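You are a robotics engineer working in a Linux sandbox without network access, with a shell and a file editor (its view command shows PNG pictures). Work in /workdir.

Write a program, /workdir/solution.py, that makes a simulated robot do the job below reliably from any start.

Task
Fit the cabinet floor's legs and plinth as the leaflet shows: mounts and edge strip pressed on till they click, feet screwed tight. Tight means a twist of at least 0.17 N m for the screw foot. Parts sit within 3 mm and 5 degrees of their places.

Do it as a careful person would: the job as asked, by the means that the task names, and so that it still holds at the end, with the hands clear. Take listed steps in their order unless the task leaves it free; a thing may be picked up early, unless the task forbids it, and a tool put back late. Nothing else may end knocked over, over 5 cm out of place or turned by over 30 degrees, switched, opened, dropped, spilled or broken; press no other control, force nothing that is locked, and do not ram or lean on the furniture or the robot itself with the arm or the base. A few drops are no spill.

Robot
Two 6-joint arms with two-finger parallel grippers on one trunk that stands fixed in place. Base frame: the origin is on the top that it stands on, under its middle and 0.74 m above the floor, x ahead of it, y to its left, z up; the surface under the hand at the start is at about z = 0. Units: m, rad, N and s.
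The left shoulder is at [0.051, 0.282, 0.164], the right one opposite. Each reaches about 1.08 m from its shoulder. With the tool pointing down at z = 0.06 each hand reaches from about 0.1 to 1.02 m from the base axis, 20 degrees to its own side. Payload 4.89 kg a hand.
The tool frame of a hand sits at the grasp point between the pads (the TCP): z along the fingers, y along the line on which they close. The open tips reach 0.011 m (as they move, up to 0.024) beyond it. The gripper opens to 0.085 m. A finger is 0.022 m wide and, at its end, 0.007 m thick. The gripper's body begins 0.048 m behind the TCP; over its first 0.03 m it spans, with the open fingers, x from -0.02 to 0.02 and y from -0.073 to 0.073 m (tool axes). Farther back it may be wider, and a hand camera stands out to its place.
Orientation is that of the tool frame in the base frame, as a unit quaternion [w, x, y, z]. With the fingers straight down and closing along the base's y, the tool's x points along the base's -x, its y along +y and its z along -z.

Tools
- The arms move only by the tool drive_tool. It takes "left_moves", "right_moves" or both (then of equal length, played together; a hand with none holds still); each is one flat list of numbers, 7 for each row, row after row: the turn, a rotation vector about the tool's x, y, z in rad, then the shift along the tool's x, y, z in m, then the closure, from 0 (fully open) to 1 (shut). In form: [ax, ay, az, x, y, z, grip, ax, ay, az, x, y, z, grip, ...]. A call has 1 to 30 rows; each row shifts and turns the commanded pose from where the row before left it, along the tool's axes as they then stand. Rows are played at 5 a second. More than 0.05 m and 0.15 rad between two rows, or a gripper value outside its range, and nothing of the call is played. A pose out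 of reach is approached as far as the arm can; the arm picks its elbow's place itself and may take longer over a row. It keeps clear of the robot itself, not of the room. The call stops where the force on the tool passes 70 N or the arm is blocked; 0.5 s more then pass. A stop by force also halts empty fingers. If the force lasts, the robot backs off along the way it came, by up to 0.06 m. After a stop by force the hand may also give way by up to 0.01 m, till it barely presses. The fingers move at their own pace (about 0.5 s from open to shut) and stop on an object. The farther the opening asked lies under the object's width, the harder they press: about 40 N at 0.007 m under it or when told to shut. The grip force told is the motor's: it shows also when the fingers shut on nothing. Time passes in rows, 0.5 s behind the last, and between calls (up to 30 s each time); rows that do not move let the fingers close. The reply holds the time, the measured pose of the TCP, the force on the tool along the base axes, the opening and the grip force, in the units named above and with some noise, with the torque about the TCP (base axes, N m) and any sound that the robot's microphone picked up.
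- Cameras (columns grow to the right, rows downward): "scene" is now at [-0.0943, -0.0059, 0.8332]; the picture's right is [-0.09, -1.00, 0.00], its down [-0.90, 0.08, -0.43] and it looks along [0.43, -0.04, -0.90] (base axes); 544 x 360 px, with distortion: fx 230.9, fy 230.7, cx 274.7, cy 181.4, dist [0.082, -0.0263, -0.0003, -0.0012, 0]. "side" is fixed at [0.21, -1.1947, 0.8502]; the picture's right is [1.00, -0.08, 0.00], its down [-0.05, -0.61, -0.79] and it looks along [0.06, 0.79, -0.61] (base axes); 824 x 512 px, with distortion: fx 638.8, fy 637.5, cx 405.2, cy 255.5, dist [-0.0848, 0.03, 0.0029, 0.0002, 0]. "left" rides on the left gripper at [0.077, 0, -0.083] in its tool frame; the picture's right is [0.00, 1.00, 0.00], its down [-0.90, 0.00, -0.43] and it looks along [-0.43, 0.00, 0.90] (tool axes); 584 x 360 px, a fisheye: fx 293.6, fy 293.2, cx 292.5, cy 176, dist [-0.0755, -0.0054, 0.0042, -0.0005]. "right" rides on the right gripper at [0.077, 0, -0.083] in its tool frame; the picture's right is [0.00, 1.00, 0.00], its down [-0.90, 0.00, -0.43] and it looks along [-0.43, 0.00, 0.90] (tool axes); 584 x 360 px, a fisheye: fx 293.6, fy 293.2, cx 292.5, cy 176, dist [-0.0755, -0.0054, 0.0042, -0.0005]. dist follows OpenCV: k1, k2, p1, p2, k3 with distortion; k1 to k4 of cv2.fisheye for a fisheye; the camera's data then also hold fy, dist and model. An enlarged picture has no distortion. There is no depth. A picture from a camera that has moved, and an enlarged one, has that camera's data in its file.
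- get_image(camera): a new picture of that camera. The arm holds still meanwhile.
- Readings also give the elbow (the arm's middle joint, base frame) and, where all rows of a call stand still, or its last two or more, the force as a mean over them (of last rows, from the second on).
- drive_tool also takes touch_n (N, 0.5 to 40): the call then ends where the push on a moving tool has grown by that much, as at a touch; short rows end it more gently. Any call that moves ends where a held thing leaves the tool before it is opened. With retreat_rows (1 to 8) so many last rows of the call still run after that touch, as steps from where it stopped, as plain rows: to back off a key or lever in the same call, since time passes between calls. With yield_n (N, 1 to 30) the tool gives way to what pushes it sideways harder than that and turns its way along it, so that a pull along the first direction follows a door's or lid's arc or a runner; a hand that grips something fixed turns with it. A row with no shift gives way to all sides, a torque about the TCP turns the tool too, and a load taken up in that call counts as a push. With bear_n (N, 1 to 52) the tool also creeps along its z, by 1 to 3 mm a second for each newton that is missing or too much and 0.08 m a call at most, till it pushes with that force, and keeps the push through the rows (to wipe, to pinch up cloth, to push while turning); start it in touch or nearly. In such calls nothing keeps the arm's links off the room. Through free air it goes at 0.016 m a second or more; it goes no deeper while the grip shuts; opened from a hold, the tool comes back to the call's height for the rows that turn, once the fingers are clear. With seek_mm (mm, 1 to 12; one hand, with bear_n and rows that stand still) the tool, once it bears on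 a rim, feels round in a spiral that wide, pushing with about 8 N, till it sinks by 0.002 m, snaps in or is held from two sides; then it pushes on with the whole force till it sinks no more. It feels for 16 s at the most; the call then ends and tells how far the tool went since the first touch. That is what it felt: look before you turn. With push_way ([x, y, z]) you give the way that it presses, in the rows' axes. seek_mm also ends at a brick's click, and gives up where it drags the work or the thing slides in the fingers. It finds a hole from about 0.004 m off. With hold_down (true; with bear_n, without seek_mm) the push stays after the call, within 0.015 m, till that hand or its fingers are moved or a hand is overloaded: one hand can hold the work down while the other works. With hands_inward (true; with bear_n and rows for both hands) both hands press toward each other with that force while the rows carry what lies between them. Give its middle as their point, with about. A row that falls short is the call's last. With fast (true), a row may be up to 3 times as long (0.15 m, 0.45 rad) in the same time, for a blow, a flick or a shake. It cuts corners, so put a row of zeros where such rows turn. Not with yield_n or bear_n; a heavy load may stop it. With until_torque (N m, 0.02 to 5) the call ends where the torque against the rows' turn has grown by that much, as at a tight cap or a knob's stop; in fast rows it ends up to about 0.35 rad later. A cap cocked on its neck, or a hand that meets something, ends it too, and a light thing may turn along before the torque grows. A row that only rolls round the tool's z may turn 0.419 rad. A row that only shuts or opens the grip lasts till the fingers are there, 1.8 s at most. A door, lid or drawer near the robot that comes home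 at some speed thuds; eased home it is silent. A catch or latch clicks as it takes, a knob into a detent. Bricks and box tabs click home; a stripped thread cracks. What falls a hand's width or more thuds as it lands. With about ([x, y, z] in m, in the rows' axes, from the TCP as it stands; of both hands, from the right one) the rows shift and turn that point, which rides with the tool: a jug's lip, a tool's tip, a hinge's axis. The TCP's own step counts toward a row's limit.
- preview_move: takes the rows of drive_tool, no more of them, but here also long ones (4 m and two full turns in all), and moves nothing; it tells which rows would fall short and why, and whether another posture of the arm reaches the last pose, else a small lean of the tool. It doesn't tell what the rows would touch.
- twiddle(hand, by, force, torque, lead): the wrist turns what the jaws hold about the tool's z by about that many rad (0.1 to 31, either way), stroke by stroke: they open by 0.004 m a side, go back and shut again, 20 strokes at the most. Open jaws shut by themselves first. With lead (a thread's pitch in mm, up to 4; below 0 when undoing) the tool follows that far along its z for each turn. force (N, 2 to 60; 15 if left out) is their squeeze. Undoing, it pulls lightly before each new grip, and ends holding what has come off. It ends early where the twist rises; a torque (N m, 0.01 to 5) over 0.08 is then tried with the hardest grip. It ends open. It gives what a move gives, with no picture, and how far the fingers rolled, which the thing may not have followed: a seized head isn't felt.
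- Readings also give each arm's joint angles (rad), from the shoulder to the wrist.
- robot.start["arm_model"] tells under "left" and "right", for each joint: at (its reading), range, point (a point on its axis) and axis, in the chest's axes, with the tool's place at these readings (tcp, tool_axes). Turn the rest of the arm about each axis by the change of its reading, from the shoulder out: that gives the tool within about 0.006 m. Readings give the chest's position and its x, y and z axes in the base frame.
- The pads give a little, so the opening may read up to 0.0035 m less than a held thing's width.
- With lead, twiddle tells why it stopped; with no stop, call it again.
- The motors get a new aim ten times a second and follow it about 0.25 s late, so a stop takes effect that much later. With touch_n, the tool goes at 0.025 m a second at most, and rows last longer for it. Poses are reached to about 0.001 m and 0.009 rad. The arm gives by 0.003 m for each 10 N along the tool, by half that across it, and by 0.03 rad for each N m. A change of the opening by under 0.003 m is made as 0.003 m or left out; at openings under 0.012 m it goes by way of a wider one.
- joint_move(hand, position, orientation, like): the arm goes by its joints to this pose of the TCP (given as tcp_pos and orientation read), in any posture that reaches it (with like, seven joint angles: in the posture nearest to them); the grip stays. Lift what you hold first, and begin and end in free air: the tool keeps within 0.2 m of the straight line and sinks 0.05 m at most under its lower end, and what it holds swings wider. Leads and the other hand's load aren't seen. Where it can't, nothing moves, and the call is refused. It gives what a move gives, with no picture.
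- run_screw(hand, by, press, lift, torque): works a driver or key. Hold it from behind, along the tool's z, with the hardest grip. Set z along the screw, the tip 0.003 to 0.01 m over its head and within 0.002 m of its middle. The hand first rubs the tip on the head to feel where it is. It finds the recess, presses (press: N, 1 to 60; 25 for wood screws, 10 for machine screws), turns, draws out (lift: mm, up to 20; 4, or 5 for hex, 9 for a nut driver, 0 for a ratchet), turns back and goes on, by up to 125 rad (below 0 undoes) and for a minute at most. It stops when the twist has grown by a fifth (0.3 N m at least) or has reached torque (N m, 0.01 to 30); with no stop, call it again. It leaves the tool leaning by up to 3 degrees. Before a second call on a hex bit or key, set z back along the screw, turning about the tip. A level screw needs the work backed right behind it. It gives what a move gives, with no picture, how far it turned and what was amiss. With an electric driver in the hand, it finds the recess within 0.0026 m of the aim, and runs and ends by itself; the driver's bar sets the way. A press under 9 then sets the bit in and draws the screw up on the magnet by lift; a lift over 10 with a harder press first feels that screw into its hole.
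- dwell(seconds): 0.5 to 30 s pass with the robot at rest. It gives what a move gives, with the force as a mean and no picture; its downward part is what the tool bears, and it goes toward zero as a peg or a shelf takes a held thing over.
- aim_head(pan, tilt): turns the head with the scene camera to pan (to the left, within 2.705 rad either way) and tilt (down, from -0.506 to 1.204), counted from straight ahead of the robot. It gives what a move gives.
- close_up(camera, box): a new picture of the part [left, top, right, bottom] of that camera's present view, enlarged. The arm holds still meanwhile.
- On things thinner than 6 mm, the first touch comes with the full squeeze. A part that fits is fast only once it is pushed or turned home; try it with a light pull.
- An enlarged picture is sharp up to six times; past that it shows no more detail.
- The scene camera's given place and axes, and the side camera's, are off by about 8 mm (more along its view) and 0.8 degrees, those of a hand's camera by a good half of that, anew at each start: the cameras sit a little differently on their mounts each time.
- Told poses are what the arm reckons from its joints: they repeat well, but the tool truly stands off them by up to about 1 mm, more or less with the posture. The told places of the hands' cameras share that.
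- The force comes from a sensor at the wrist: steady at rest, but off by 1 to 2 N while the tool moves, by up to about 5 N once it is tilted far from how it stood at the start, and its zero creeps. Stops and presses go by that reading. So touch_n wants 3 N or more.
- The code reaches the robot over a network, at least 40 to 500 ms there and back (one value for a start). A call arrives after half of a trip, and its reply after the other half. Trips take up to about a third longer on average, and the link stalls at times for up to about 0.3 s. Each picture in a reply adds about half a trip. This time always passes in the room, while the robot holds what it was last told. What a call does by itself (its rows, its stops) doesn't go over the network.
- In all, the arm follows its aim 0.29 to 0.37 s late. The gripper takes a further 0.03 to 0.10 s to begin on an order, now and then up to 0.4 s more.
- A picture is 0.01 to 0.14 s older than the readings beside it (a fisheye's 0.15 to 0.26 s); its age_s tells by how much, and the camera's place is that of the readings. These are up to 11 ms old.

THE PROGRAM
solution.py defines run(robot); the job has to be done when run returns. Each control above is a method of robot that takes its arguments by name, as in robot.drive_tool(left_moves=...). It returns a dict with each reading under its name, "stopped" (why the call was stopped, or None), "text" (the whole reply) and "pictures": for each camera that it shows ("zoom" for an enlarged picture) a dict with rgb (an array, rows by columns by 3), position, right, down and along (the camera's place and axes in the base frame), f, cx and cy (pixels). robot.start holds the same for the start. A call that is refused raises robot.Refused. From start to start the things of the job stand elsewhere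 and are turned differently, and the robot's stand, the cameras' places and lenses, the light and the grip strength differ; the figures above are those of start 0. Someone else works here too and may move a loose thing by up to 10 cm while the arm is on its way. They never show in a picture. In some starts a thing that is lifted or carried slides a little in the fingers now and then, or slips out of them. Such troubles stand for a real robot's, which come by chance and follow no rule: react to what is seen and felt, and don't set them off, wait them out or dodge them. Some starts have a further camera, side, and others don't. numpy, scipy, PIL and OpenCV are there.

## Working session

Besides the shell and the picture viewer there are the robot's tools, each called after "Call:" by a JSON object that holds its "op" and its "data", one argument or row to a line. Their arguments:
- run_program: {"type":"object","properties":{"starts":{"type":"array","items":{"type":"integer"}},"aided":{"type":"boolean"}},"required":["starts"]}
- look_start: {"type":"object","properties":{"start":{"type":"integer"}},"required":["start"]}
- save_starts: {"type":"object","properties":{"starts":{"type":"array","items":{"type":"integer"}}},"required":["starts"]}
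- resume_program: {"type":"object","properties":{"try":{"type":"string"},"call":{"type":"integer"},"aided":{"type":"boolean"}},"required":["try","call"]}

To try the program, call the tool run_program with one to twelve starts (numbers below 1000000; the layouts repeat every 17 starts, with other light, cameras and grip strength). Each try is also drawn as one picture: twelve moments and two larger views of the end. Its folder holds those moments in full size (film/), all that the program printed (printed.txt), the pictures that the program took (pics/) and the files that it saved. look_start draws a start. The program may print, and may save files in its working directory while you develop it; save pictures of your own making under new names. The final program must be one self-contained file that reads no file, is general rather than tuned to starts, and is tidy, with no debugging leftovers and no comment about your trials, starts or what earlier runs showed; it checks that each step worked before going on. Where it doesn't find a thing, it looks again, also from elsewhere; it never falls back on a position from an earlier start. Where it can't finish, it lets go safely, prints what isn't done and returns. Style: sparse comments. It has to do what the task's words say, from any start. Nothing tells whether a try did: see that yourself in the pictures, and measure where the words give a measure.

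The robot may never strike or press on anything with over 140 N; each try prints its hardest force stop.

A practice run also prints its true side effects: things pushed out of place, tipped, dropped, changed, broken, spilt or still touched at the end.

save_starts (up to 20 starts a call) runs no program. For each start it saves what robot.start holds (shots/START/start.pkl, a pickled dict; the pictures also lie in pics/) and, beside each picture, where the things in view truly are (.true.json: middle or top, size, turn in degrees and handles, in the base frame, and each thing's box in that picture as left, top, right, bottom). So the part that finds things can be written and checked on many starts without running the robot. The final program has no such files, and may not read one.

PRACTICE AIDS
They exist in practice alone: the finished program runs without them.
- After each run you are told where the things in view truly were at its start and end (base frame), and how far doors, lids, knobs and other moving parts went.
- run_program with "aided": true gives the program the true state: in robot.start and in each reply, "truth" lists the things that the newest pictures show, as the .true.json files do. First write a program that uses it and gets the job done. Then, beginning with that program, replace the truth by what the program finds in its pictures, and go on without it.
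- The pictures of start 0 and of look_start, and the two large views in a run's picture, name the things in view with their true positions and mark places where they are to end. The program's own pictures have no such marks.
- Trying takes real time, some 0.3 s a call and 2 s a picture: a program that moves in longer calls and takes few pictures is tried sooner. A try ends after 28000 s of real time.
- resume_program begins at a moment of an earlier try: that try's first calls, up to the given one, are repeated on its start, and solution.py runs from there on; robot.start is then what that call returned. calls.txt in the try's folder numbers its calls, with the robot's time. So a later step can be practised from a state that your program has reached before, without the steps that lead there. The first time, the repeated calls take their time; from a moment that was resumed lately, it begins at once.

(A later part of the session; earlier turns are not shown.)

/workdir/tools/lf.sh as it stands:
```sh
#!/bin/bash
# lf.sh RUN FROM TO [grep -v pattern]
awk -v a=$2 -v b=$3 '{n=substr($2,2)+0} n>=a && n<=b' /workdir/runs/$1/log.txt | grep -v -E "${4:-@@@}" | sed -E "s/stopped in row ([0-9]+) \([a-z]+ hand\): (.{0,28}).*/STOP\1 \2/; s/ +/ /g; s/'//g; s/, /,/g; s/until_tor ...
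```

Call:
{"op": "run_program", "data": {
  "starts": [0,1,2,4,6,9,10,11],
  "aided": true
}}

```text
start 0: the program ran to its end; ended at 1559 s after 693 calls; force stops 0; side effects: none; picture: runs/028_start0/film.png
truly, at the start (base frame, m): cabinet floor panel middle [0.275, -0.049, 0.012], turned -8.0 degrees; plinth clip middle [0.429, 0.306, 0.015], turned -164.0 degrees; plinth clip middle [0.437, -0.383, 0.015], turned -164.0 degrees; plinth board middle [0.34, 0.16, 0.047], turned 0.0 degrees; leg mount middle [0.503, 0.247, 0.02], turned -124.0 degrees; screw foot middle [0.469, 0.4, 0.028], turned 24.0 degrees; leg mount middle [0.172, -0.38, 0.02], turned -93.0 degrees; screw foot middle [0.369, -0.521, 0.028], turned 119.0 degrees; leg mount middle [0.226, 0.416, 0.02], turned -164.0 degrees; screw foot middle [0.329, 0.388, 0.028], turned 80.0 degrees; leg mount middle [0.399, -0.238, 0.032], turned 7.0 degrees; screw foot middle [0.223, -0.479, 0.028], turned 49.0 degrees; plinth edge strip middle [0.272, -0.261, 0.008], turned -170.0 degrees; leaflet middle [0.638, -0.111, 0.133], turned -95.0 degrees; taped screw carton middle [0.71, -0.6, 0.03], turned -98.0 degrees
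truly, at the end (base frame, m): cabinet floor panel middle [0.272, -0.064, 0.012], turned -8.0 degrees; plinth clip middle [0.367, -0.145, 0.041], turned -8.0 degrees; plinth clip middle [0.159, -0.116, 0.041], turned -8.0 degrees; plinth board middle [0.261, -0.155, 0.069], turned -8.0 degrees; leg mount middle [0.383, -0.027, 0.041], turned 171.0 degrees; screw foot middle [0.369, -0.13, 0.083], turned -41.0 degrees; leg mount middle [0.161, -0.101, 0.041], turned 171.0 degrees; screw foot middle [0.383, -0.027, 0.083], turned -165.0 degrees; leg mount middle [0.175, 0.002, 0.041], turned 171.0 degrees; screw foot middle [0.175, 0.002, 0.083], turned 74.0 degrees; leg mount middle [0.369, -0.13, 0.041], turned 172.0 degrees; screw foot middle [0.161, -0.101, 0.083], turned -131.0 degrees; plinth edge strip middle [0.26, -0.156, 0.103], turned -8.0 degrees
All parts are fitted.

start 1: the program ran to its end; ended at 1393 s after 702 calls; force stops 0; side effects: none; picture: runs/028_start1/film.png
truly, at the start (base frame, m): cabinet floor panel middle [0.228, -0.171, 0.012], turned -13.0 degrees; plinth clip middle [0.479, 0.163, 0.015], turned 53.0 degrees; plinth clip middle [0.513, -0.504, 0.015], turned -83.0 degrees; plinth board middle [0.34, 0.06, 0.047], turned 0.0 degrees; leg mount middle [0.344, 0.301, 0.02], turned 1.0 degrees; screw foot middle [0.108, 0.225, 0.028], turned 17.0 degrees; leg mount middle [0.298, -0.362, 0.02], turned 89.0 degrees; screw foot middle [0.192, -0.579, 0.028], turned 51.0 degrees; leg mount middle [0.444, 0.28, 0.02], turned -171.0 degrees; screw foot middle [0.196, 0.158, 0.028], turned 142.0 degrees; leg mount middle [0.195, -0.359, 0.02], turned -73.0 degrees; screw foot middle [0.343, -0.594, 0.028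], turned 52.0 degrees; plinth edge strip middle [0.488, -0.268, 0.008], turned -92.0 degrees; leaflet middle [0.633, -0.103, 0.133], turned -89.0 degrees; taped screw carton middle [0.71, -0.7, 0.03], turned -98.0 degrees
truly, at the end (base frame, m): cabinet floor panel middle [0.229, -0.172, 0.012], turned -13.0 degrees; plinth clip middle [0.315, -0.261, 0.041], turned -14.0 degrees; plinth clip middle [0.111, -0.212, 0.041], turned -13.0 degrees; plinth board middle [0.208, -0.261, 0.069], turned -13.0 degrees; leg mount middle [0.139, -0.097, 0.04], turned -14.0 degrees; screw foot middle [0.318, -0.247, 0.083], turned -33.0 degrees; leg mount middle [0.319, -0.247, 0.041], turned -14.0 degrees; screw foot middle [0.114, -0.198, 0.083], turned -161.0 degrees; leg mount middle [0.343, -0.146, 0.041], turned -14.0 degrees; screw foot middle [0.343, -0.146, 0.083], turned 116.0 degrees; leg mount middle [0.114, -0.198, 0.04], turned -13.0 degrees; screw foot middle [0.139, -0.097, 0.083], turned 172.0 degrees; plinth edge strip middle [0.208, -0.261, 0.103], turned 167.0 degrees
Setback: the panel was not where it had been
All parts are fitted.

start 2: the program ran to its end; ended at 1397 s after 662 calls; force stops 0; side effects: pl seal is still touched; picture: runs/028_start2/film.png
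truly, at the start (base frame, m): cabinet floor panel middle [0.199, 0.16, 0.012], turned -84.0 degrees; plinth clip middle [0.546, 0.557, 0.015], turned 31.0 degrees; plinth clip middle [0.51, -0.227, 0.015], turned 22.0 degrees; plinth board middle [0.34, 0.36, 0.047], turned 0.0 degrees; leg mount middle [0.387, 0.245, 0.023], turned -96.0 degrees; screw foot middle [0.403, 0.472, 0.028], turned 117.0 degrees; leg mount middle [0.145, -0.176, 0.02], turned -82.0 degrees; screw foot middle [0.229, -0.292, 0.028], turned -164.0 degrees; leg mount middle [0.174, 0.549, 0.02], turned 49.0 degrees; screw foot middle [0.472, 0.297, 0.028], turned 107.0 degrees; leg mount middle [0.438, 0.102, 0.023], turned -3.0 degrees; screw foot middle [0.34, -0.335, 0.028], turned -26.0 degrees; plinth edge strip middle [0.351, -0.07, 0.008], turned -2.0 degrees; leaflet middle [0.629, 0.091, 0.133], turned -93.0 degrees
truly, at the end (base frame, m): cabinet floor panel middle [0.197, 0.16, 0.012], turned -84.0 degrees; plinth clip middle [0.141, 0.049, 0.042], turned -84.0 degrees; plinth clip middle [0.12, 0.258, 0.04], turned -85.0 degrees; plinth board middle [0.102, 0.149, 0.065], turned 96.0 degrees; leg mount middle [0.237, 0.27, 0.041], turned -85.0 degrees; screw foot middle [0.236, 0.27, 0.084], turned 82.0 degrees; leg mount middle [0.155, 0.051, 0.041], turned -84.0 degrees; screw foot middle [0.133, 0.259, 0.081], turned -131.0 degrees; leg mount middle [0.134, 0.259, 0.039], turned 95.0 degrees; screw foot middle [0.259, 0.061, 0.084], turned 162.0 degrees; leg mount middle [0.26, 0.061, 0.042], turned -85.0 degrees; screw foot middle [0.154, 0.051, 0.084], turned 57.0 degrees; plinth edge strip middle [0.099, 0.095, 0.185], turned 96.0 degrees; leaflet middle [0.629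, 0.091, 0.133], turned -93.0 degrees
Setback: no way was found to move a strip
Setback: a strip did not go in
Setback: the strip has shifted too far in the fingers
Setback: there is no room to set a strip down
Setback: there is no room to set a strip down
Setback: there is no room to set a strip down
Setback: there is no room to set a strip down
Setback: there is no room to set a strip down
Setback: there is no room to set a strip down
Setback: there is no room to set a strip down
Stopped: there is no room to set a strip down
Not fitted: strip

start 4: the program ran to its end; ended at 1195 s after 589 calls; force stops 0; side effects: none; picture: runs/028_start4/film.png
truly, at the start (base frame, m): cabinet floor panel middle [0.283, -0.095, 0.012], turned 176.0 degrees; plinth clip middle [0.353, 0.32, 0.015], turned 179.0 degrees; plinth clip middle [0.538, -0.479, 0.015], turned -8.0 degrees; plinth board middle [0.34, 0.06, 0.047], turned 0.0 degrees; leg mount middle [0.489, 0.206, 0.02], turned -104.0 degrees; screw foot middle [0.106, 0.146, 0.028], turned -12.0 degrees; leg mount middle [0.405, -0.342, 0.027], turned -82.0 degrees; screw foot middle [0.135, -0.27, 0.028], turned -79.0 degrees; leg mount middle [0.181, 0.134, 0.02], turned 89.0 degrees; screw foot middle [0.19, 0.318, 0.028], turned 68.0 degrees; leg mount middle [0.18, -0.546, 0.02], turned -177.0 degrees; screw foot middle [0.447, -0.624, 0.028], turned -65.0 degrees; plinth edge strip middle [0.32, -0.358, 0.008], turned -9.0 degrees; leaflet middle [0.625, -0.174, 0.133], turned -85.0 degrees; taped screw carton middle [0.71, -0.7, 0.03], turned -98.0 degrees
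truly, at the end (base frame, m): cabinet floor panel middle [0.282, -0.095, 0.012], turned 175.0 degrees; plinth clip middle [0.392, -0.036, 0.041], turned 175.0 degrees; plinth clip middle [0.183, -0.019, 0.041], turned 175.0 degrees; plinth board middle [0.29, -0.004, 0.069], turned -5.0 degrees; leg mount middle [0.391, -0.051, 0.041], turned 174.0 degrees; screw foot middle [0.391, -0.051, 0.083], turned -50.0 degrees; leg mount middle [0.181, -0.034, 0.041], turned 174.0 degrees; screw foot middle [0.181, -0.034, 0.083], turned -53.0 degrees; leg mount middle [0.382, -0.155, 0.041], turned 174.0 degrees; screw foot middle [0.173, -0.138, 0.083], turned 10.0 degrees; leg mount middle [0.173, -0.138, 0.041], turned 174.0 degrees; screw foot middle [0.382, -0.155, 0.083], turned 8.0 degrees; plinth edge strip middle [0.291, -0.003, 0.103], turned -5.0 degrees
All parts are fitted.

start 6: the program ran to its end; ended at 1625 s after 695 calls; force stops 0; side effects: none; picture: runs/028_start6/film.png
truly, at the start (base frame, m): cabinet floor panel middle [0.304, -0.064, 0.012], turned 91.0 degrees; plinth clip middle [0.546, 0.259, 0.015], turned 160.0 degrees; plinth clip middle [0.448, -0.534, 0.015], turned 84.0 degrees; plinth board middle [0.29, 0.11, 0.047], turned 0.0 degrees; leg mount middle [0.112, 0.286, 0.02], turned -47.0 degrees; screw foot middle [0.105, 0.188, 0.02], turned -83.0 degrees; leg mount middle [0.368, -0.283, 0.025], turned 102.0 degrees; screw foot middle [0.08, -0.549, 0.02], turned -100.0 degrees; leg mount middle [0.11, 0.082, 0.02], turned -165.0 degrees; screw foot middle [0.35, 0.299, 0.028], turned 17.0 degrees; leg mount middle [0.248, -0.324, 0.034], turned -102.0 degrees; screw foot middle [0.393, -0.393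, 0.028], turned 103.0 degrees; plinth edge strip middle [0.29, -0.31, 0.008], turned 0.0 degrees; leaflet middle [0.601, -0.079, 0.133], turned -97.0 degrees; taped screw carton middle [0.66, -0.65, 0.03], turned -98.0 degrees
truly, at the end (base frame, m): cabinet floor panel middle [0.303, -0.064, 0.012], turned 91.0 degrees; plinth clip middle [0.367, 0.042, 0.041], turned 91.0 degrees; plinth clip middle [0.372, -0.168, 0.042], turned 91.0 degrees; plinth board middle [0.425, 0.252, 0.008], turned 94.0 degrees; leg mount middle [0.357, -0.168, 0.042], turned -89.0 degrees; screw foot middle [0.357, -0.168, 0.085], turned 67.0 degrees; leg mount middle [0.253, -0.17, 0.041], turned -90.0 degrees; screw foot middle [0.249, 0.04, 0.083], turned 58.0 degrees; leg mount middle [0.353, 0.041, 0.041], turned -90.0 degrees; screw foot middle [0.253, -0.17, 0.083], turned 97.0 degrees; leg mount middle [0.249, 0.04, 0.041], turned -89.0 degrees; screw foot middle [0.353, 0.041, 0.083], turned 177.0 degrees; plinth edge strip middle [0.391, 0.25, 0.01], turned 94.0 degrees
Setback: a foot is not where it was
Setback: the plinth is not in its clips
Setback: a strip is not where it was
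Setback: a strip is not where it was
Setback: a strip is not where it was
Setback: a strip is not where it was
Setback: a strip is not where it was
Setback: a strip is not where it was
Setback: a strip was not found
Setback: a strip was not found
Setback: a strip was not found
Not fitted: strip

start 9: the program ran to its end; ended at 2144 s after 936 calls; force stops 0; side effects: none; picture: runs/028_start9/film.png
truly, at the start (base frame, m): cabinet floor panel middle [0.213, -0.012, 0.012], turned -95.0 degrees; plinth clip middle [0.461, 0.332, 0.015], turned 176.0 degrees; plinth clip middle [0.406, -0.275, 0.015], turned -170.0 degrees; plinth board middle [0.34, 0.21, 0.047], turned 0.0 degrees; leg mount middle [0.285, 0.437, 0.02], turned 81.0 degrees; screw foot middle [0.359, 0.523, 0.028], turned -53.0 degrees; leg mount middle [0.484, -0.392, 0.02], turned -178.0 degrees; screw foot middle [0.249, -0.49, 0.028], turned -116.0 degrees; leg mount middle [0.345, 0.29, 0.044], turned -90.0 degrees; screw foot middle [0.606, 0.337, 0.028], turned 129.0 degrees; leg mount middle [0.451, -0.005, 0.021], turned 122.0 degrees; screw foot middle [0.411, -0.368, 0.02], turned 133.0 degrees; plinth edge strip middle [0.34, -0.21, 0.008], turned 0.0 degrees; leaflet middle [0.637, 0.03, 0.133], turned -85.0 degrees
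truly, at the end (base frame, m): cabinet floor panel middle [0.239, -0.005, 0.012], turned -106.0 degrees; plinth clip middle [0.312, 0.118, 0.047], turned -45.0 degrees; plinth clip middle [0.185, -0.081, 0.057], turned -74.0 degrees; plinth board middle [0.613, 0.54, 0.008], turned -29.0 degrees; leg mount middle [0.175, -0.086, 0.043], turned -71.0 degrees; screw foot middle [0.216, -0.072, 0.046], turned 78.0 degrees; leg mount middle [0.3, -0.133, 0.039], turned -106.0 degrees; screw foot middle [0.34, -0.144, 0.033], turned -104.0 degrees; leg mount middle [0.365, 0.075, 0.039], turned -101.0 degrees; screw foot middle [0.406, 0.067, 0.033], turned 75.0 degrees; leg mount middle [0.299, 0.117, 0.042], turned 167.0 degrees; screw foot middle [0.305, 0.158, 0.032], turned -38.0 degrees; plinth edge strip middle [0.63, 0.57, 0.01], turned 151.0 degrees
Setback: the plinth is not in its clips
Setback: a strip is not where it was
Setback: a strip is not where it was
Setback: a strip is not where it was
Setback: a strip is not where it was
Setback: a strip is not where it was
Setback: a strip was not found
Setback: no way was found to move a strip
Setback: no way was found to move a strip
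Setback: no way was found to move a strip
Not fitted: strip

start 10: the program ran to its end; ended at 1227 s after 686 calls; force stops 0; side effects: none; picture: runs/028_start10/film.png
truly, at the start (base frame, m): cabinet floor panel middle [0.349, -0.161, 0.012], turned 101.0 degrees; plinth clip middle [0.489, 0.134, 0.015], turned 62.0 degrees; plinth clip middle [0.414, -0.456, 0.015], turned 173.0 degrees; plinth board middle [0.34, 0.06, 0.047], turned 0.0 degrees; leg mount middle [0.182, -0.133, 0.02], turned 99.0 degrees; screw foot middle [0.104, 0.086, 0.028], turned -134.0 degrees; leg mount middle [0.527, -0.458, 0.02], turned 119.0 degrees; screw foot middle [0.424, -0.598, 0.028], turned -77.0 degrees; leg mount middle [0.272, 0.295, 0.02], turned 61.0 degrees; screw foot middle [0.625, 0.13, 0.028], turned 17.0 degrees; leg mount middle [0.184, -0.248, 0.02], turned 25.0 degrees; screw foot middle [0.153, -0.567, 0.028], turned -78.0 degrees; plinth edge strip middle [0.357, -0.374, 0.008], turned -6.0 degrees; leaflet middle [0.655, -0.186, 0.133], turned -91.0 degrees
truly, at the end (base frame, m): cabinet floor panel middle [0.348, -0.161, 0.012], turned 100.0 degrees; plinth clip middle [0.395, -0.046, 0.041], turned 100.0 degrees; plinth clip middle [0.433, -0.253, 0.041], turned 100.0 degrees; plinth board middle [0.438, -0.145, 0.069], turned -80.0 degrees; leg mount middle [0.38, -0.049, 0.041], turned -80.0 degrees; screw foot middle [0.418, -0.255, 0.083], turned -120.0 degrees; leg mount middle [0.418, -0.255, 0.041], turned 99.0 degrees; screw foot middle [0.38, -0.049, 0.083], turned 15.0 degrees; leg mount middle [0.316, -0.274, 0.041], turned -81.0 degrees; screw foot middle [0.278, -0.067, 0.083], turned 29.0 degrees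; leg mount middle [0.278, -0.067, 0.041], turned -81.0 degrees; screw foot middle [0.316, -0.274, 0.083], turned 46.0 degrees; plinth edge strip middle [0.438, -0.145, 0.103], turned 100.0 degrees
Setback: a strip did not go in
All parts are fitted.

start 11: the program ran to its end; ended at 1326 s after 688 calls; force stops 0; side effects: none; picture: runs/028_start11/film.png
truly, at the start (base frame, m): cabinet floor panel middle [0.296, 0.013, 0.012], turned 9.0 degrees; plinth clip middle [0.552, 0.356, 0.015], turned -49.0 degrees; plinth clip middle [0.498, -0.316, 0.015], turned 163.0 degrees; plinth board middle [0.34, 0.26, 0.047], turned 0.0 degrees; leg mount middle [0.276, 0.289, 0.045], turned 0.0 degrees; screw foot middle [0.201, 0.425, 0.028], turned 116.0 degrees; leg mount middle [0.243, -0.428, 0.02], turned 56.0 degrees; screw foot middle [0.355, -0.394, 0.028], turned -62.0 degrees; leg mount middle [0.309, 0.538, 0.02], turned 170.0 degrees; screw foot middle [0.402, 0.475, 0.028], turned 61.0 degrees; leg mount middle [0.17, -0.338, 0.02], turned -17.0 degrees; screw foot middle [0.556, -0.22, 0.028], turned 167.0 degrees; plinth edge strip middle [0.225, -0.15, 0.008], turned 3.0 degrees; leaflet middle [0.649, 0.054, 0.133], turned -97.0 degrees
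truly, at the end (base frame, m): cabinet floor panel middle [0.294, 0.013, 0.012], turned 9.0 degrees; plinth clip middle [0.201, -0.07, 0.041], turned 9.0 degrees; plinth clip middle [0.408, -0.038, 0.041], turned 8.0 degrees; plinth board middle [0.308, -0.078, 0.069], turned 9.0 degrees; leg mount middle [0.183, 0.048, 0.041], turned 8.0 degrees; screw foot middle [0.198, -0.055, 0.083], turned 174.0 degrees; leg mount middle [0.198, -0.055, 0.041], turned -172.0 degrees; screw foot middle [0.39, 0.08, 0.083], turned -18.0 degrees; leg mount middle [0.406, -0.023, 0.041], turned -172.0 degrees; screw foot middle [0.183, 0.048, 0.083], turned -21.0 degrees; leg mount middle [0.39, 0.08, 0.041], turned -172.0 degrees; screw foot middle [0.406, -0.023, 0.083], turned 177.0 degrees; plinth edge strip middle [0.308, -0.079, 0.103], turned -171.0 degrees
Setback: a strip did not go in
All parts are fitted.
```

```bash
cd /workdir; for r in 0 1 4 10 11; do echo "== $r"; grep -E "true_up|straighten|HEARD.*pop|SETBACK|finish|press_home" runs/028_start$r/log.txt | sed -E "s/ +/ /g" | cut -c1-260; done
```

```text
== 0
 636 #268 r {'bear_n': 4, 'yield_n': 2, 'until_torque': 0.16} 21 p (383.3,-25.9,112.0) F [2.1, -1.4, 3.0] T [0.17, -0.05, 0.05] gap 0.0512 q5 2.274 HEARD pop 
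 735 #317 r {'bear_n': 4, 'yield_n': 2, 'until_torque': 0.16} 24 p (174.7,2.0,120.9) F [0.2, -0.3, 3.4] T [0.08, 0.03, 0.03] gap 0.0516 q5 2.964 HEARD pop 
 876 #372 l {'bear_n': 4, 'yield_n': 2, 'until_torque': 0.16} 24 p (369.4,-129.4,116.3) F [-0.5, 0.9, 4.0] T [-0.04, -0.17, 0.06] gap 0.0512 q5 -2.965 HEARD pop 
 892 #378 l {'bear_n': 4, 'yield_n': 2, 'until_torque': 0.16} 21 p (369.6,-129.0,114.8) F [-0.1, 0.1, 3.9] T [0.13, -0.1, 0.06] gap 0.0508 q5 -2.286 HEARD pop 
 942 #402 press_home home 3 
 962 #411 press_home home 3 
 982 #420 press_home home 3 
 1001 #429 press_home home 3 
 1021 #438 press_home home 3 
 1040 #447 press_home home 3 
 1107 #480 r {} 1 p (159.2,-100.6,123.2) F [-0.3, -0.9, 2.4] T [-0.03, 0.0, 0.0] gap 0.0512 q5 -2.857 HEARD pop 
 1126 #485 r {'bear_n': 4, 'yield_n': 2, 'until_torque': 0.16} 24 p (160.9,-101.4,115.1) F [-0.8, 0.5, 0.9] T [-0.07, 0.0, 0.02] gap 0.0512 q5 2.953 HEARD pop 
 1193 #514 press_home home 3 
 1212 #523 press_home home 3 
 1232 #532 press_home home 3 
 1251 #541 press_home home 3 
 1271 #550 press_home home 3 
 1291 #559 press_home home 3 
 1310 #568 press_home home 3 
 1330 #577 press_home home 3 
 1385 #606 straighten F [-0.4 3.4 3.5] h (-0.3,-3.0,0.9) 
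 1409 #618 press_home home 3 
 1426 #626 press_home home 4 
 1463 #643 straighten F [-0. 3. 3.5] h (1.1,-2.7,1.7) 
 1467 #646 true_up False fl(272,-64,12 t0) cl(367,-145,41 t1) cl(159,-116,41 t1) bo(260,-155,69 t1) mo(383,-27,41 t0) mo(161,-101,41 t0) mo(175,2,41 t0) mo(369,-130,41 t0) ed(272,-261,7 t0) 
 1474 #650 true_up True fl(272,-64,12 t0) cl(367,-145,41 t1) cl(159,-116,41 t1) bo(260,-155,69 t1) mo(383,-27,41 t0) mo(161,-101,41 t0) mo(175,2,41 t0) mo(369,-130,41 t0) ed(272,-261,7 t0) 
 1541 #684 straighten F [-0.5 1.6 4.6] h (0.7,-1.2,66.3) 
 1553 #691 true_up True fl(272,-64,12 t0) cl(367,-145,41 t1) cl(159,-116,41 t1) bo(261,-155,69 t1) mo(383,-27,41 t0) mo(161,-101,41 t0) mo(175,2,41 t0) mo(369,-130,41 t0) ed(260,-156,103 t1) 
 1559 #693 finish home 5 
== 1
 545 #261 r {'bear_n': 4, 'yield_n': 2, 'until_torque': 0.16} 24 p (344.0,-143.4,120.1) F [0.4, 1.3, 3.6] T [-0.13, 0.06, 0.04] gap 0.0513 q5 2.967 HEARD pop 
 656 #319 r {'bear_n': 4, 'yield_n': 2, 'until_torque': 0.16} 24 p (138.7,-94.8,121.1) F [-0.1, 0.9, 3.2] T [-0.1, -0.02, 0.02] gap 0.0513 q5 2.972 HEARD pop 
 775 #377 r {'bear_n': 4, 'yield_n': 2, 'until_torque': 0.16} 24 p (318.4,-245.0,115.9) F [-0.4, 0.6, 3.5] T [-0.15, -0.04, 0.04] gap 0.0513 q5 2.971 HEARD pop 
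 788 #382 r {'bear_n': 4, 'yield_n': 2, 'until_torque': 0.16} 21 p (319.0,-244.6,113.4) F [1.6, 0.0, 2.2] T [-0.16, -0.14, 0.01] gap 0.0513 q5 2.279 HEARD pop 
 877 #424 track SETBACK the panel was not where it had been
 877 #424 seat SETBACK the panel was not where it had been
 941 #458 l {'bear_n': 4, 'yield_n': 2, 'until_torque': 0.16} 24 p (114.8,-195.9,121.0) F [-0.1, -0.8, 3.4] T [0.23, -0.05, 0.04] gap 0.0508 q5 -2.967 HEARD pop 
 1010 #490 press_home home 3 
 1027 #499 press_home home 3 
 1045 #508 press_home home 3 
 1062 #517 press_home home 3 
 1079 #526 press_home home 3 
 1096 #535 press_home home 3 
 1114 #544 press_home home 3 
 1130 #553 press_home home 3 
 1175 #580 straighten F [1. 5.6 2.7] h (0.4,-2.2,1.3) 
 1196 #592 press_home home 4 
 1224 #606 straighten F [-1.6 2. 3.9] h (-0.6,-2.9,1.7) 
 1228 #609 true_up False fl(229,-171,12 t0) cl(315,-260,42 t5) cl(111,-211,41 t1) bo(207,-260,68 t3) mo(139,-96,40 t0) mo(319,-246,41 t0) mo(343,-145,41 t0) mo(115,-197,40 t0) ed(488,-268,8 t0) 
 1261 #627 straighten F [-0. 5.3 3.2] h (0.3,-2.4,0.9) 
 1265 #630 true_up False fl(229,-171,12 t0) cl(315,-261,41 t2) cl(111,-212,41 t1) bo(207,-261,68 t2) mo(139,-96,40 t0) mo(319,-246,41 t0) mo(343,-145,41 t0) mo(114,-197,40 t0) ed(488,-268,8 t0) 
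 1273 #635 true_up True fl(229,-171,12 t0) cl(315,-261,41 t2) cl(111,-212,41 t1) bo(207,-261,68 t2) mo(139,-96,40 t0) mo(319,-246,41 t0) mo(343,-145,41 t0) mo(114,-197,40 t0) ed(488,-268,8 t0) 
 1331 #669 straighten F [0.2 2.2 5. ] h (-0.2,-1.9,66.4) 
 1376 #693 straighten F [-0.8 2.6 5.4] h (0.7,-0.8,66.0) 
 1379 #696 true_up False fl(229,-172,12 t0) cl(315,-261,41 t1) cl(111,-212,41 t1) bo(208,-261,69 t1) mo(139,-97,40 t0) mo(319,-247,41 t0) mo(343,-146,41 t0) mo(114,-198,40 t0) ed(208,-261,103 t1) 
 1386 #700 true_up True fl(229,-172,12 t0) cl(315,-261,41 t1) cl(111,-212,41 t1) bo(208,-261,69 t1) mo(139,-97,40 t0) mo(319,-247,41 t0) mo(343,-146,41 t0) mo(114,-198,40 t0) ed(208,-261,103 t1) 
 1393 #702 finish home 5 
== 4
 582 #277 r {'bear_n': 4, 'yield_n': 2, 'until_torque': 0.16} 24 p (390.2,-51.3,121.5) F [0.5, -0.5, 0.4] T [0.1, 0.06, 0.06] gap 0.0512 q5 2.964 HEARD pop 
 688 #328 r {'bear_n': 4, 'yield_n': 2, 'until_torque': 0.16} 24 p (383.3,-155.7,120.8) F [0.8, -0.9, 3.0] T [-0.02, -0.16, 0.06] gap 0.0515 q5 2.969 HEARD pop 
 797 #380 l {} 1 p (181.4,-36.0,125.5) F [1.0, 1.2, 3.6] T [-0.07, 0.12, -0.02] gap 0.0507 q5 2.862 HEARD pop 
 904 #431 l {} 1 p (172.8,-139.7,124.6) F [0.7, 0.2, 1.0] T [-0.04, -0.01, 0.01] gap 0.0515 q5 2.866 HEARD pop 
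 1010 #485 straighten F [1.1 3.8 3.4] h (0.4,-2.3,0.2) 
 1045 #504 straighten F [-0.8 4.5 3.4] h (-0.4,-2.4,1.4) 
 1049 #507 true_up False fl(282,-95,12 t0) cl(392,-37,42 t6) cl(183,-21,42 t6) bo(289,-2,67 t6) mo(391,-52,41 t0) mo(181,-35,41 t0) mo(382,-155,41 t0) mo(173,-139,41 t0) ed(320,-360,8 t0) 
 1078 #522 straighten F [1. 4.4 2.8] h (-0.4,-2.5,1.4) 
 1082 #525 true_up False fl(282,-95,12 t0) cl(392,-37,42 t6) cl(183,-20,42 t6) bo(289,-2,67 t6) mo(391,-52,41 t0) mo(181,-35,41 t0) mo(382,-155,41 t0) mo(173,-138,41 t0) ed(320,-360,8 t0) 
 1113 #541 straighten F [0.4 3.9 4. ] h (0.2,-2.4,1.1) 
 1117 #544 true_up False fl(282,-95,12 t0) cl(392,-37,42 t6) cl(183,-20,42 t6) bo(289,-2,67 t6) mo(391,-51,41 t0) mo(181,-35,41 t0) mo(382,-155,41 t0) mo(173,-138,41 t0) ed(320,-360,8 t0) 
 1179 #580 straighten F [-0.1 3.8 3.2] h (-0.2,-1.0,66.4) 
 1188 #587 true_up True fl(282,-95,12 t0) cl(392,-36,41 t2) cl(183,-19,41 t1) bo(290,-4,69 t1) mo(391,-51,41 t0) mo(181,-34,41 t0) mo(382,-155,41 t0) mo(173,-138,41 t0) ed(291,-3,103 t1) 
 1195 #589 finish home 5 
== 10
 511 #275 r {} 1 p (382.2,-47.9,125.6) F [0.3, 0.0, 2.8] T [-0.1, 0.13, 0.05] gap 0.0512 q5 -2.859 HEARD pop 
 614 #329 r {'bear_n': 4, 'yield_n': 2, 'until_torque': 0.16} 24 p (279.1,-66.2,120.7) F [0.8, -1.2, 2.8] T [0.04, 0.12, 0.07] gap 0.0515 q5 2.967 HEARD pop 
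 732 #390 l {'bear_n': 4, 'yield_n': 2, 'until_torque': 0.16} 24 p (417.8,-255.0,121.1) F [-0.6, 1.4, 3.3] T [-0.02, 0.09, 0.04] gap 0.0515 q5 -2.964 HEARD pop 
 745 #395 l {'bear_n': 4, 'yield_n': 2, 'until_torque': 0.16} 24 p (417.9,-254.9,116.8) F [-0.4, 0.3, 3.8] T [0.01, 0.03, 0.05] gap 0.0515 q5 -2.971 HEARD pop 
 839 #446 r {} 1 p (316.0,-273.9,123.7) F [-0.2, 0.5, 2.5] T [-0.01, 0.1, 0.02] gap 0.0515 q5 -2.859 HEARD pop 
 858 #452 r {'bear_n': 4, 'yield_n': 2, 'until_torque': 0.16} 24 p (315.8,-273.7,116.1) F [2.4, -1.6, 2.3] T [0.08, -0.09, 0.04] gap 0.0515 q5 2.972 HEARD pop 
 873 #458 r {'bear_n': 4, 'yield_n': 2, 'until_torque': 0.16} 21 p (315.7,-273.2,114.2) F [2.9, -0.3, 1.7] T [0.12, 0.0, 0.04] gap 0.0515 q5 2.279 HEARD pop 
 939 #497 straighten F [-0.4 5.8 2.7] h (-0.1,-2.1,0.9) 
 974 #518 straighten F [1.7 6.9 5.3] h (-0.5,-1.9,0.6) 
 978 #521 true_up False fl(348,-161,12 t0) cl(395,-46,41 t1) cl(432,-253,42 t5) bo(439,-146,68 t3) mo(380,-49,41 t0) mo(418,-255,41 t0) mo(316,-274,41 t0) mo(278,-67,41 t0) ed(357,-374,8 t0) 
 1007 #539 straighten F [2.3 6.8 4.3] h (-0.5,-2.2,0.6) 
 1011 #542 true_up False fl(348,-161,12 t0) cl(395,-46,41 t1) cl(433,-253,41 t1) bo(438,-145,69 t1) mo(380,-49,41 t0) mo(418,-255,41 t0) mo(316,-274,41 t0) mo(278,-67,41 t0) ed(357,-374,8 t0) 
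 1015 #546 true_up True fl(348,-161,12 t0) cl(395,-46,41 t1) cl(433,-253,41 t1) bo(438,-145,69 t1) mo(380,-49,41 t0) mo(418,-255,41 t0) mo(316,-274,41 t0) mo(278,-67,41 t0) ed(357,-374,8 t0) 
 1138 #632 seat SETBACK a strip did not go in
 1212 #677 straighten F [-1.3 1.6 4.5] h (-0.2,-1.4,66.7) 
 1221 #684 true_up True fl(348,-161,12 t0) cl(395,-46,41 t1) cl(433,-253,41 t1) bo(438,-145,69 t1) mo(380,-49,41 t0) mo(418,-255,41 t0) mo(316,-274,41 t0) mo(278,-67,41 t0) ed(438,-145,103 t1) 
 1227 #686 finish home 5 
== 11
 551 #265 l {} 1 p (407.3,-24.0,125.7) F [-0.8, -0.1, -1.2] T [0.0, -0.1, 0.0] gap 0.0516 q5 2.862 HEARD pop 
 666 #319 l {'bear_n': 4, 'yield_n': 2, 'until_torque': 0.16} 24 p (391.6,79.4,120.9) F [-1.1, 1.7, 1.9] T [0.15, -0.11, 0.03] gap 0.0516 q5 -2.969 HEARD pop 
 769 #371 l {'bear_n': 4, 'yield_n': 2, 'until_torque': 0.16} 24 p (183.2,47.8,120.8) F [-1.3, 0.1, 3.2] T [-0.06, 0.06, 0.02] gap 0.0512 q5 -2.964 HEARD pop 
 867 #422 l {} 1 p (198.4,-55.1,125.1) F [-0.2, 1.4, 2.0] T [-0.09, -0.09, -0.01] gap 0.0512 q5 2.869 HEARD pop 
 974 #477 straighten F [-0.6 6. 2.8] h (-0.9,-2.0,0.1) 
 1009 #497 straighten F [0.2 5.6 4.1] h (-0.2,-2.3,1.5) 
 1012 #500 true_up False fl(294,13,12 t0) cl(200,-69,42 t6) cl(408,-37,42 t6) bo(308,-80,67 t6) mo(183,48,41 t0) mo(198,-55,41 t0) mo(406,-23,41 t0) mo(390,80,41 t0) ed(225,-150,8 t0) 
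 1044 #517 straighten F [-0.4 4.9 4.2] h (-0.1,-2.4,1.2) 
 1047 #520 true_up False fl(294,13,12 t0) cl(200,-69,42 t6) cl(408,-37,42 t6) bo(308,-80,67 t6) mo(183,48,41 t0) mo(198,-55,41 t0) mo(406,-23,41 t0) mo(390,80,41 t0) ed(225,-150,8 t0) 
 1080 #538 straighten F [-0.5 4.9 3.9] h (-0.2,-2.1,1.3) 
 1084 #541 true_up False fl(294,13,12 t0) cl(200,-69,42 t6) cl(408,-37,42 t6) bo(308,-80,67 t7) mo(183,48,41 t0) mo(198,-55,41 t0) mo(406,-23,41 t0) mo(390,80,41 t0) ed(225,-150,8 t0) 
 1232 #633 seat SETBACK a strip did not go in
 1311 #679 straighten F [-0.1 2.4 5.5] h (-0.1,-1.0,65.6) 
 1320 #686 true_up True fl(294,13,12 t0) cl(201,-70,41 t2) cl(408,-38,41 t1) bo(308,-78,69 t1) mo(183,48,41 t0) mo(198,-55,41 t0) mo(406,-23,41 t0) mo(390,80,41 t0) ed(308,-79,103 t1) 
 1326 #688 finish home 5 
```

```bash
cd /workdir && for r in 6; do echo "== $r"; grep -v -E "^ *[0-9]+ #[0-9]+ {4,}" runs/028_start$r/log.txt | sed -E "s/ +/ /g" | cut -c1-200 | grep -n -A45 "next_move.*board" | head -70; done
```

```text
== 6
221: 1119 #508 next_move left board (290.6,111.1,46.6) cost 1.1 w12 lean 0,1 FINAL to (393.5,-62.3,30.4) 
222- 1122 #510 inspect err (0.3,0.4,-0.7) yaw 0.0 tilt 0.4/0 
223- 1132 #514 take True gap 12.0 
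224- 1136 #516 follow_panel True err (-0.4,0.2,-0.0) yaw -0.0 tilt 0.3/0 at (302.6,-63.9,21.0) 91.0 
225- 1145 #518 watch from (-8.4,-240.7,-205.8) in tool 
226- 1145 #520 follow_panel True err (-0.6,0.1,-0.3) yaw 0.0 tilt 0.4/0 at (302.5,-63.9,20.7) 91.0 
227- 1145 #520 check_hold 0.91 err (-0.7,0.3,-0.7) yaw 0.3 tilt 0.3/0 hold (-0.1,-0.1,75.2) 
228- 1148 #523 follow_panel True err (-0.4,0.0,-0.3) yaw 0.1 tilt 0.2/0 at (302.6,-64.0,20.7) 91.1 
229- 1148 #523 check_hold 0.87 err (-0.9,-0.2,-0.4) yaw 0.4 tilt 0.3/0 hold (-0.3,-0.2,75.0) 
230- 1154 #525 lower (0.5) 
231- 1156 #526 slide_on True h (0.5) 
232- 1176 #537 straighten F [-0.6 4.8 3.5] h (-0.2,-1.9,1.0) 
233- 1180 #540 follow_panel True err (-0.5,-0.0,-0.2) yaw 0.1 tilt 0.3/0 at (302.5,-64.1,20.8) 91.1 
234- 1180 #540 fill ======== board True home 4 
235- 1183 #542 look (392.8,-62.6,67.9) True 
236- 1187 #544 look (392.8,-62.6,67.9) True 
237- 1187 #544 follow_panel True err (0.1,-0.0,-0.5) yaw 0.0 tilt 0.1/0 at (303.1,-64.1,20.5) 91.0 
238- 1187 #544 track_plinth 0.89 err (0.3,-0.1,-0.1) yaw 0.3 tilt 2.8/3 off (0.3,-0.2,0.1) lean 2.8 
239- 1217 #558 straighten F [-1. 5.8 4.7] h (0.3,-2.1,0.9) 
240- 1221 #561 follow_panel True err (-0.4,-0.1,-0.2) yaw 0.0 tilt 0.3/0 at (302.6,-64.1,20.8) 91.0 
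241- 1221 #561 true_up False fl(303,-64,12 t0) cl(368,42,41 t1) cl(372,-168,41 t1) bo(395,-63,69 t1) mo(357,-168,41 t0) mo(253,-170,41 t0) mo(353,41,41 t0) mo(249,40,41 t0) ed(290,-311,8 t0) 
242- 1224 #563 look (394.9,-62.2,67.9) True 
243- 1228 #565 look (394.9,-62.2,67.9) True 
244- 1228 #565 follow_panel True err (-0.1,-0.1,-0.4) yaw 0.0 tilt 0.2/0 at (302.9,-64.1,20.6) 91.0 
245- 1228 #565 track_plinth 0.91 err (-0.0,0.6,-1.0) yaw 0.1 tilt 1.1/1 off (0.2,-1.2,0.0) lean 1.2 
246- 1228 #565 true_up True fl(303,-64,12 t0) cl(368,42,41 t1) cl(372,-168,41 t1) bo(395,-63,69 t1) mo(357,-168,41 t0) mo(253,-170,41 t0) mo(353,41,41 t0) mo(249,40,41 t0) ed(290,-311,8 t0) 
247- 1228 #565 next_move left strip (289.5,-309.8,7.5) cost 1.6 w19 lean 0,1 FINAL to (395.5,-62.5,95.0) 
248- 1232 #567 inspect err (1.1,0.8,-0.6) yaw -0.2 tilt 0.1/0 
249- 1241 #571 take True gap 18.7 
250- 1245 #573 follow_panel True err (-0.5,0.1,-0.2) yaw 0.1 tilt 0.2/0 at (302.5,-63.9,20.8) 91.1 
251- 1255 #575 watch from (102.7,268.2,-131.6) in tool 
252- 1255 #577 follow_panel True err (-0.1,-0.3,0.1) yaw 0.0 tilt 0.2/0 at (302.9,-64.4,21.1) 91.0 
253- 1255 #577 check_hold 0.86 err (-0.7,-0.9,0.3) yaw 0.2 tilt 1.6/2 hold (1.8,-0.5,27.6) 
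254- 1258 #580 follow_panel True err (-0.2,-0.5,0.2) yaw -0.0 tilt 0.2/0 at (302.7,-64.5,21.2) 91.0 
255- 1258 #580 check_hold 0.93 err (-0.9,-0.2,0.8) yaw -0.3 tilt 1.0/1 hold (1.4,-0.4,27.6) 
256- 1263 #582 lower (8.6) 
257- 1272 #586 click_in False h (-21.6) 
258- 1281 #589 look (394.9,-62.9,68.7) True 
259- 1293 #593 look (394.9,-62.9,68.7) True 
260- 1293 #593 follow_panel True err (0.2,-0.8,0.4) yaw 0.0 tilt 0.5/0 at (303.1,-64.8,21.4) 91.0 
261- 1293 #593 track_plinth SETBACK the plinth is not in its clips
262- 1293 #593 seat SETBACK the plinth is not in its clips
263- 1297 #595 check_hold 0.84 err (-0.7,0.5,-5.6) yaw 0.1 tilt 1.3/2 hold (0.9,-0.5,12.6) 
264- 1314 #605 look (463.2,240.3,7.5) True 
265- 1314 #605 review SETBACK a strip is not where it was
266- 1314 #605 inspect SETBACK a strip is not where it was
```

```bash
cd /workdir && W=200 tools/lf.sh 028_start6 580 590; echo; grep -v -E "^ *[0-9]+ #[0-9]+ {4,}" runs/028_start9/log.txt | sed -E "s/ +/ /g" | cut -c1-220 | grep -A45 "next_move.*board" | grep -v follow_panel | head -50
```

```text
 1258 #580 follow_panel True err (-0.2,-0.5,0.2) yaw -0.0 tilt 0.2/0 at (302.7,-64.5,21.2) 91.0 
 1258 #580 check_hold 0.93 err (-0.9,-0.2,0.8) yaw -0.3 tilt 1.0/1 hold (1.4,-0.4,27.6) 
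 1263 #582 l {touch_n: 5} 4 p (397.1,-61.3,131.9) F [0.1,-0.1,0.8] T [-0.02,0.03,-0.01] gap 0.0185 
 1263 #582 lower (8.6) 
 1265 #583 l {bear_n: 10,yield_n: 2} 5 p (396.5,-61.3,124.7) F [-2.6,1.0,6.5] T [-0.16,0.19,-0.01] gap 0.0185 
 1267 #584 l {bear_n: 32,yield_n: 2} 8 p (399.3,-62.1,119.3) F [1.9,-0.8,28.1] T [-0.02,0.14,0.0] gap 0.0192 HEARD pop,snap 
 1270 #585 l {bear_n: 42,yield_n: 2} 8 p (400.0,-61.6,100.5) F [2.1,-0.2,27.6] T [-0.04,0.2,0.01] gap 0.0192 
 1272 #586 l {bear_n: 2,yield_n: 2} 8 p (397.4,-60.7,101.7) F [-0.3,0.2,1.8] T [-0.01,0.06,-0.03] gap 0.0187 
 1272 #586 click_in False h (-21.6) 
 1281 #589 look (394.9,-62.9,68.7) True 

 1494 #651 next_move right board (341.0,210.6,45.8) cost 1.0 w12 lean 0,2 FINAL to (121.4,-4.8,27.5) 
 1496 #653 inspect err (1.0,0.2,-1.4) yaw -0.1 tilt 0.1/0 
 1506 #657 take True gap 12.2 
 1522 #662 watch from (-47.1,-298.8,-95.2) in tool 
 1522 #664 check_hold 0.94 err (0.1,-0.1,0.2) yaw -0.3 tilt 1.7/1 hold (1.3,0.6,76.4) 
 1526 #667 check_hold 0.82 err (-0.1,-0.0,-0.8) yaw 0.2 tilt 1.5/1 hold (1.1,0.5,76.4) 
 1532 #669 lower (0.7) 
 1532 #669 slide_on True h (0.7) 
 1551 #679 straighten F [0.6 3.4 2.6] h (0.1,-2.8,1.1) 
 1556 #682 fill ======== board True home 1 
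 1576 #691 press_home home 1 
 1593 #699 press_home home 2 
 1616 #709 press_home home 2 
 1635 #718 press_home home 2 
 1655 #727 press_home home 2 
 1675 #736 press_home home 2 
 1694 #745 press_home home 2 
 1714 #754 press_home home 2 
 1717 #756 look (119.7,-4.1,65.2) True 
 1721 #758 look (119.7,-4.1,65.2) True 
 1721 #758 track_plinth 0.90 err (1.1,-0.5,0.6) yaw -0.3 tilt 8.1/8 off (0.4,1.0,-0.4) lean 6.5 
 1755 #773 straighten F [-0.9 4.2 2.8] h (0.2,-2.7,1.5) 
 1759 #776 true_up False fl(211,-12,12 t1) cl(153,99,40 t8) cl(135,-111,40 t8) bo(116,-3,64 t8) mo(149,-112,39 t1) mo(253,-121,42 t1) mo(271,88,42 t1) mo(168,98,39 t1) ed(340,-210,8 t0) 
 1762 #778 look (116.7,-3.2,64.9) True 
 1767 #780 look (116.7,-3.2,64.9) True 
 1767 #780 track_plinth 0.91 err (0.7,-1.2,0.5) yaw -0.3 tilt 7.6/8 off (0.8,0.5,-0.5) lean 6.0 
 1793 #791 straighten F [-0.5 4.1 3.1] h (0.1,-2.6,1.4) 
 1796 #794 true_up False fl(211,-12,12 t1) cl(153,99,40 t8) cl(134,-111,40 t8) bo(116,-3,64 t8) mo(149,-112,39 t1) mo(252,-121,42 t1) mo(271,88,42 t1) mo(168,98,39 t1) ed(340,-210,8 t0) 
 1799 #796 look (116.2,-3.7,65.1) True 
 1804 #798 look (116.2,-3.7,65.1) True 
```

```bash
cd /workdir && grep -E "HEARD|=====|press_home|true_up|click_in" runs/028_start9/log.txt | sed -E "s/ +/ /g; s/'//g; s/until_torque: 0.16//; s/ q5 [-0-9.]+//; s/, /,/g" | cut -c1-190
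```

```text
 184 #63 l {bear_n: 32} 8 p (273.6,88.3,49.7) F [-3.2,5.0,31.2] T [0.28,0.15,0.02] gap 0.0338 HEARD snap 
 189 #66 click_in True h (-2.1) 
 193 #69 fill ======== mount True home 1 
 273 #103 l {bear_n: 32} 8 p (258.4,-121.2,51.2) F [-1.9,5.2,29.2] T [0.48,0.08,-0.01] gap 0.0338 HEARD snap 
 278 #106 click_in True h (-1.4) 
 282 #109 fill ======== mount True home 2 [3.7s]
 347 #141 l {bear_n: 32} 8 p (167.0,96.9,49.9) F [-7.3,7.7,31.9] T [0.2,0.06,0.03] gap 0.0338 HEARD snap 
 352 #144 click_in True h (-0.8) 
 356 #147 fill ======== mount True home 3 [3.7s]
 431 #181 l {bear_n: 32} 8 p (152.9,-112.3,49.7) F [-4.6,7.1,30.2] T [0.39,0.03,-0.03] gap 0.0338 HEARD snap 
 436 #184 click_in True h (-1.2) 
 440 #187 fill ======== mount True home 4 [2.9s]
 484 #210 fill ======== clip True home 4 
 556 #244 fill ======== clip True home 4 [2.7s]
 624 #275 l {bear_n: 4,yield_n: 2,} 24 p (270.5,88.7,122.4) F [1.2,-0.4,2.1] T [0.13,0.06,0.06] gap 0.0517 HEARD pop 
 626 #276 l {} 1 p (269.3,88.8,122.1) F [0.4,0.2,-0.4] T [-0.04,0.07,0.0] gap 0.0638 HEARD snap 
 638 #279 l {bear_n: 4,yield_n: 2,} 24 p (270.4,89.0,118.7) F [0.3,0.7,3.0] T [0.1,0.13,0.05] gap 0.0513 HEARD pop 
 682 #298 fill ======== foot True home 3 [2.6s]
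 702 #307 press_home home 3 
 719 #315 press_home home 3 
 774 #341 r {} 1 p (253.9,-121.6,126.1) F [-0.1,0.2,0.1] T [-0.01,-0.02,0.02] gap 0.0517 HEARD pop 
 785 #345 r {} 1 p (253.9,-121.3,122.4) F [0.4,0.2,-0.1] T [-0.05,0.02,0.03] gap 0.0642 HEARD snap 
 814 #354 r {bear_n: 4,yield_n: 2,} 22 p (255.4,-123.8,117.3) F [-0.8,0.4,3.7] T [-0.2,0.03,0.1] gap 0.0517 HEARD pop 
 844 #368 fill ======== foot True home 2 
 864 #377 press_home home 2 
 883 #386 press_home home 2 
 903 #395 press_home home 2 
 923 #404 press_home home 2 
 1015 #441 r {bear_n: 4,yield_n: 2,} 21 p (166.2,96.2,111.1) F [-2.3,-2.4,3.1] T [-0.29,0.19,0.07] gap 0.0513 HEARD pop 
 1023 #445 r {} 1 p (166.4,96.8,110.3) F [-0.4,-0.4,-0.3] T [0.05,-0.1,0.06] gap 0.0635 HEARD snap 
 1044 #455 fill ======== foot True home 2 
 1064 #464 press_home home 2 
 1083 #473 press_home home 2 
 1103 #482 press_home home 2 
 1123 #491 press_home home 2 
 1142 #500 press_home home 2 
 1162 #509 press_home home 2 
 1333 #578 fill ======== foot True home 2 [3.9s]
 1343 #583 r {bear_n: 12,yield_n: 1} 8 p (146.7,-113.0,133.4) F [0.6,0.6,9.6] T [-0.06,-0.15,0.07] gap 0.0 HEARD pop 
 1351 #586 r {bear_n: 2,yield_n: 1} 8 p (145.8,-114.0,133.7) F [-0.8,0.1,2.5] T [0.01,-0.11,0.06] gap 0.0 HEARD snap 
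 1353 #587 press_home home 2 
 1372 #596 press_home home 2 
 1396 #606 press_home home 2 
 1415 #615 press_home home 2 
 1433 #623 r {bear_n: 2,yield_n: 1} 8 p (146.6,-114.5,134.9) F [0.2,0.8,2.6] T [0.04,-0.08,0.05] gap 0.0 HEARD pop 
 1435 #624 press_home home 1 
 1454 #633 press_home home 1 
 1474 #642 press_home home 1 
 1494 #651 press_home home 1 
 1556 #682 fill ======== board True home 1 
 1576 #691 press_home home 1 
 1588 #697 r {bear_n: 24,yield_n: 1} 8 p (146.9,-112.2,133.4) F [-0.2,0.0,23.4] T [0.08,-0.04,0.05] gap 0.0 HEARD snap 
 1593 #699 press_home home 2 
 1616 #709 press_home home 2 
 1635 #718 press_home home 2 
 1655 #727 press_home home 2 
 1673 #735 r {bear_n: 2,yield_n: 1} 8 p (145.8,-112.4,133.6) F [0.5,0.7,3.0] T [-0.06,-0.07,0.08] gap 0.0 HEARD pop 
 1675 #736 r {} 5 p (146.5,-111.7,175.3) F [-0.1,-0.2,-0.5] T [0.02,-0.05,0.07] gap 0.0 HEARD snap 
 1675 #736 press_home home 2 
 1694 #745 press_home home 2 
 1714 #754 press_home home 2 
 1759 #776 true_up False fl(211,-12,12 t1) cl(153,99,40 t8) cl(135,-111,40 t8) bo(116,-3,64 t8) mo(149,-112,39 t1) mo(253,-121,42 t1) mo(271,88,42 t1) mo(168,98,39 t1) ed(340,-210,8 t0) 
 1796 #794 true_up False fl(211,-12,12 t1) cl(153,99,40 t8) cl(134,-111,40 t8) bo(116,-3,64 t8) mo(149,-112,39 t1) mo(252,-121,42 t1) mo(271,88,42 t1) mo(168,98,39 t1) ed(340,-210,8 t0) 
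 1832 #811 true_up False fl(211,-12,12 t1) cl(153,99,40 t8) cl(134,-110,40 t8) bo(116,-3,64 t8) mo(148,-112,39 t1) mo(252,-121,41 t1) mo(271,88,42 t1) mo(168,98,39 t1) ed(340,-210,8 t0) 
 1870 #830 l {bear_n: 32,yield_n: 2} 8 p (107.0,6.1,115.7) F [-5.5,0.1,26.6] T [-0.25,-0.18,0.05] gap 0.0186 HEARD snap,pop 
 1878 #834 click_in False h (-5.5) 
 1900 #841 l {} 25 p (593.6,502.4,114.1) F [-0.7,1.3,-3.6] T [-0.22,-0.11,0.0] gap 0.0194 HEARD pop 
 1973 #876 l {} 10 p (503.1,479.8,199.1) F [-0.2,1.9,-2.0] T [-0.28,-0.12,-0.08] gap 0.0327 HEARD thud 
 2135 #934 fill ======== strip False home 1 [63.8s]
```

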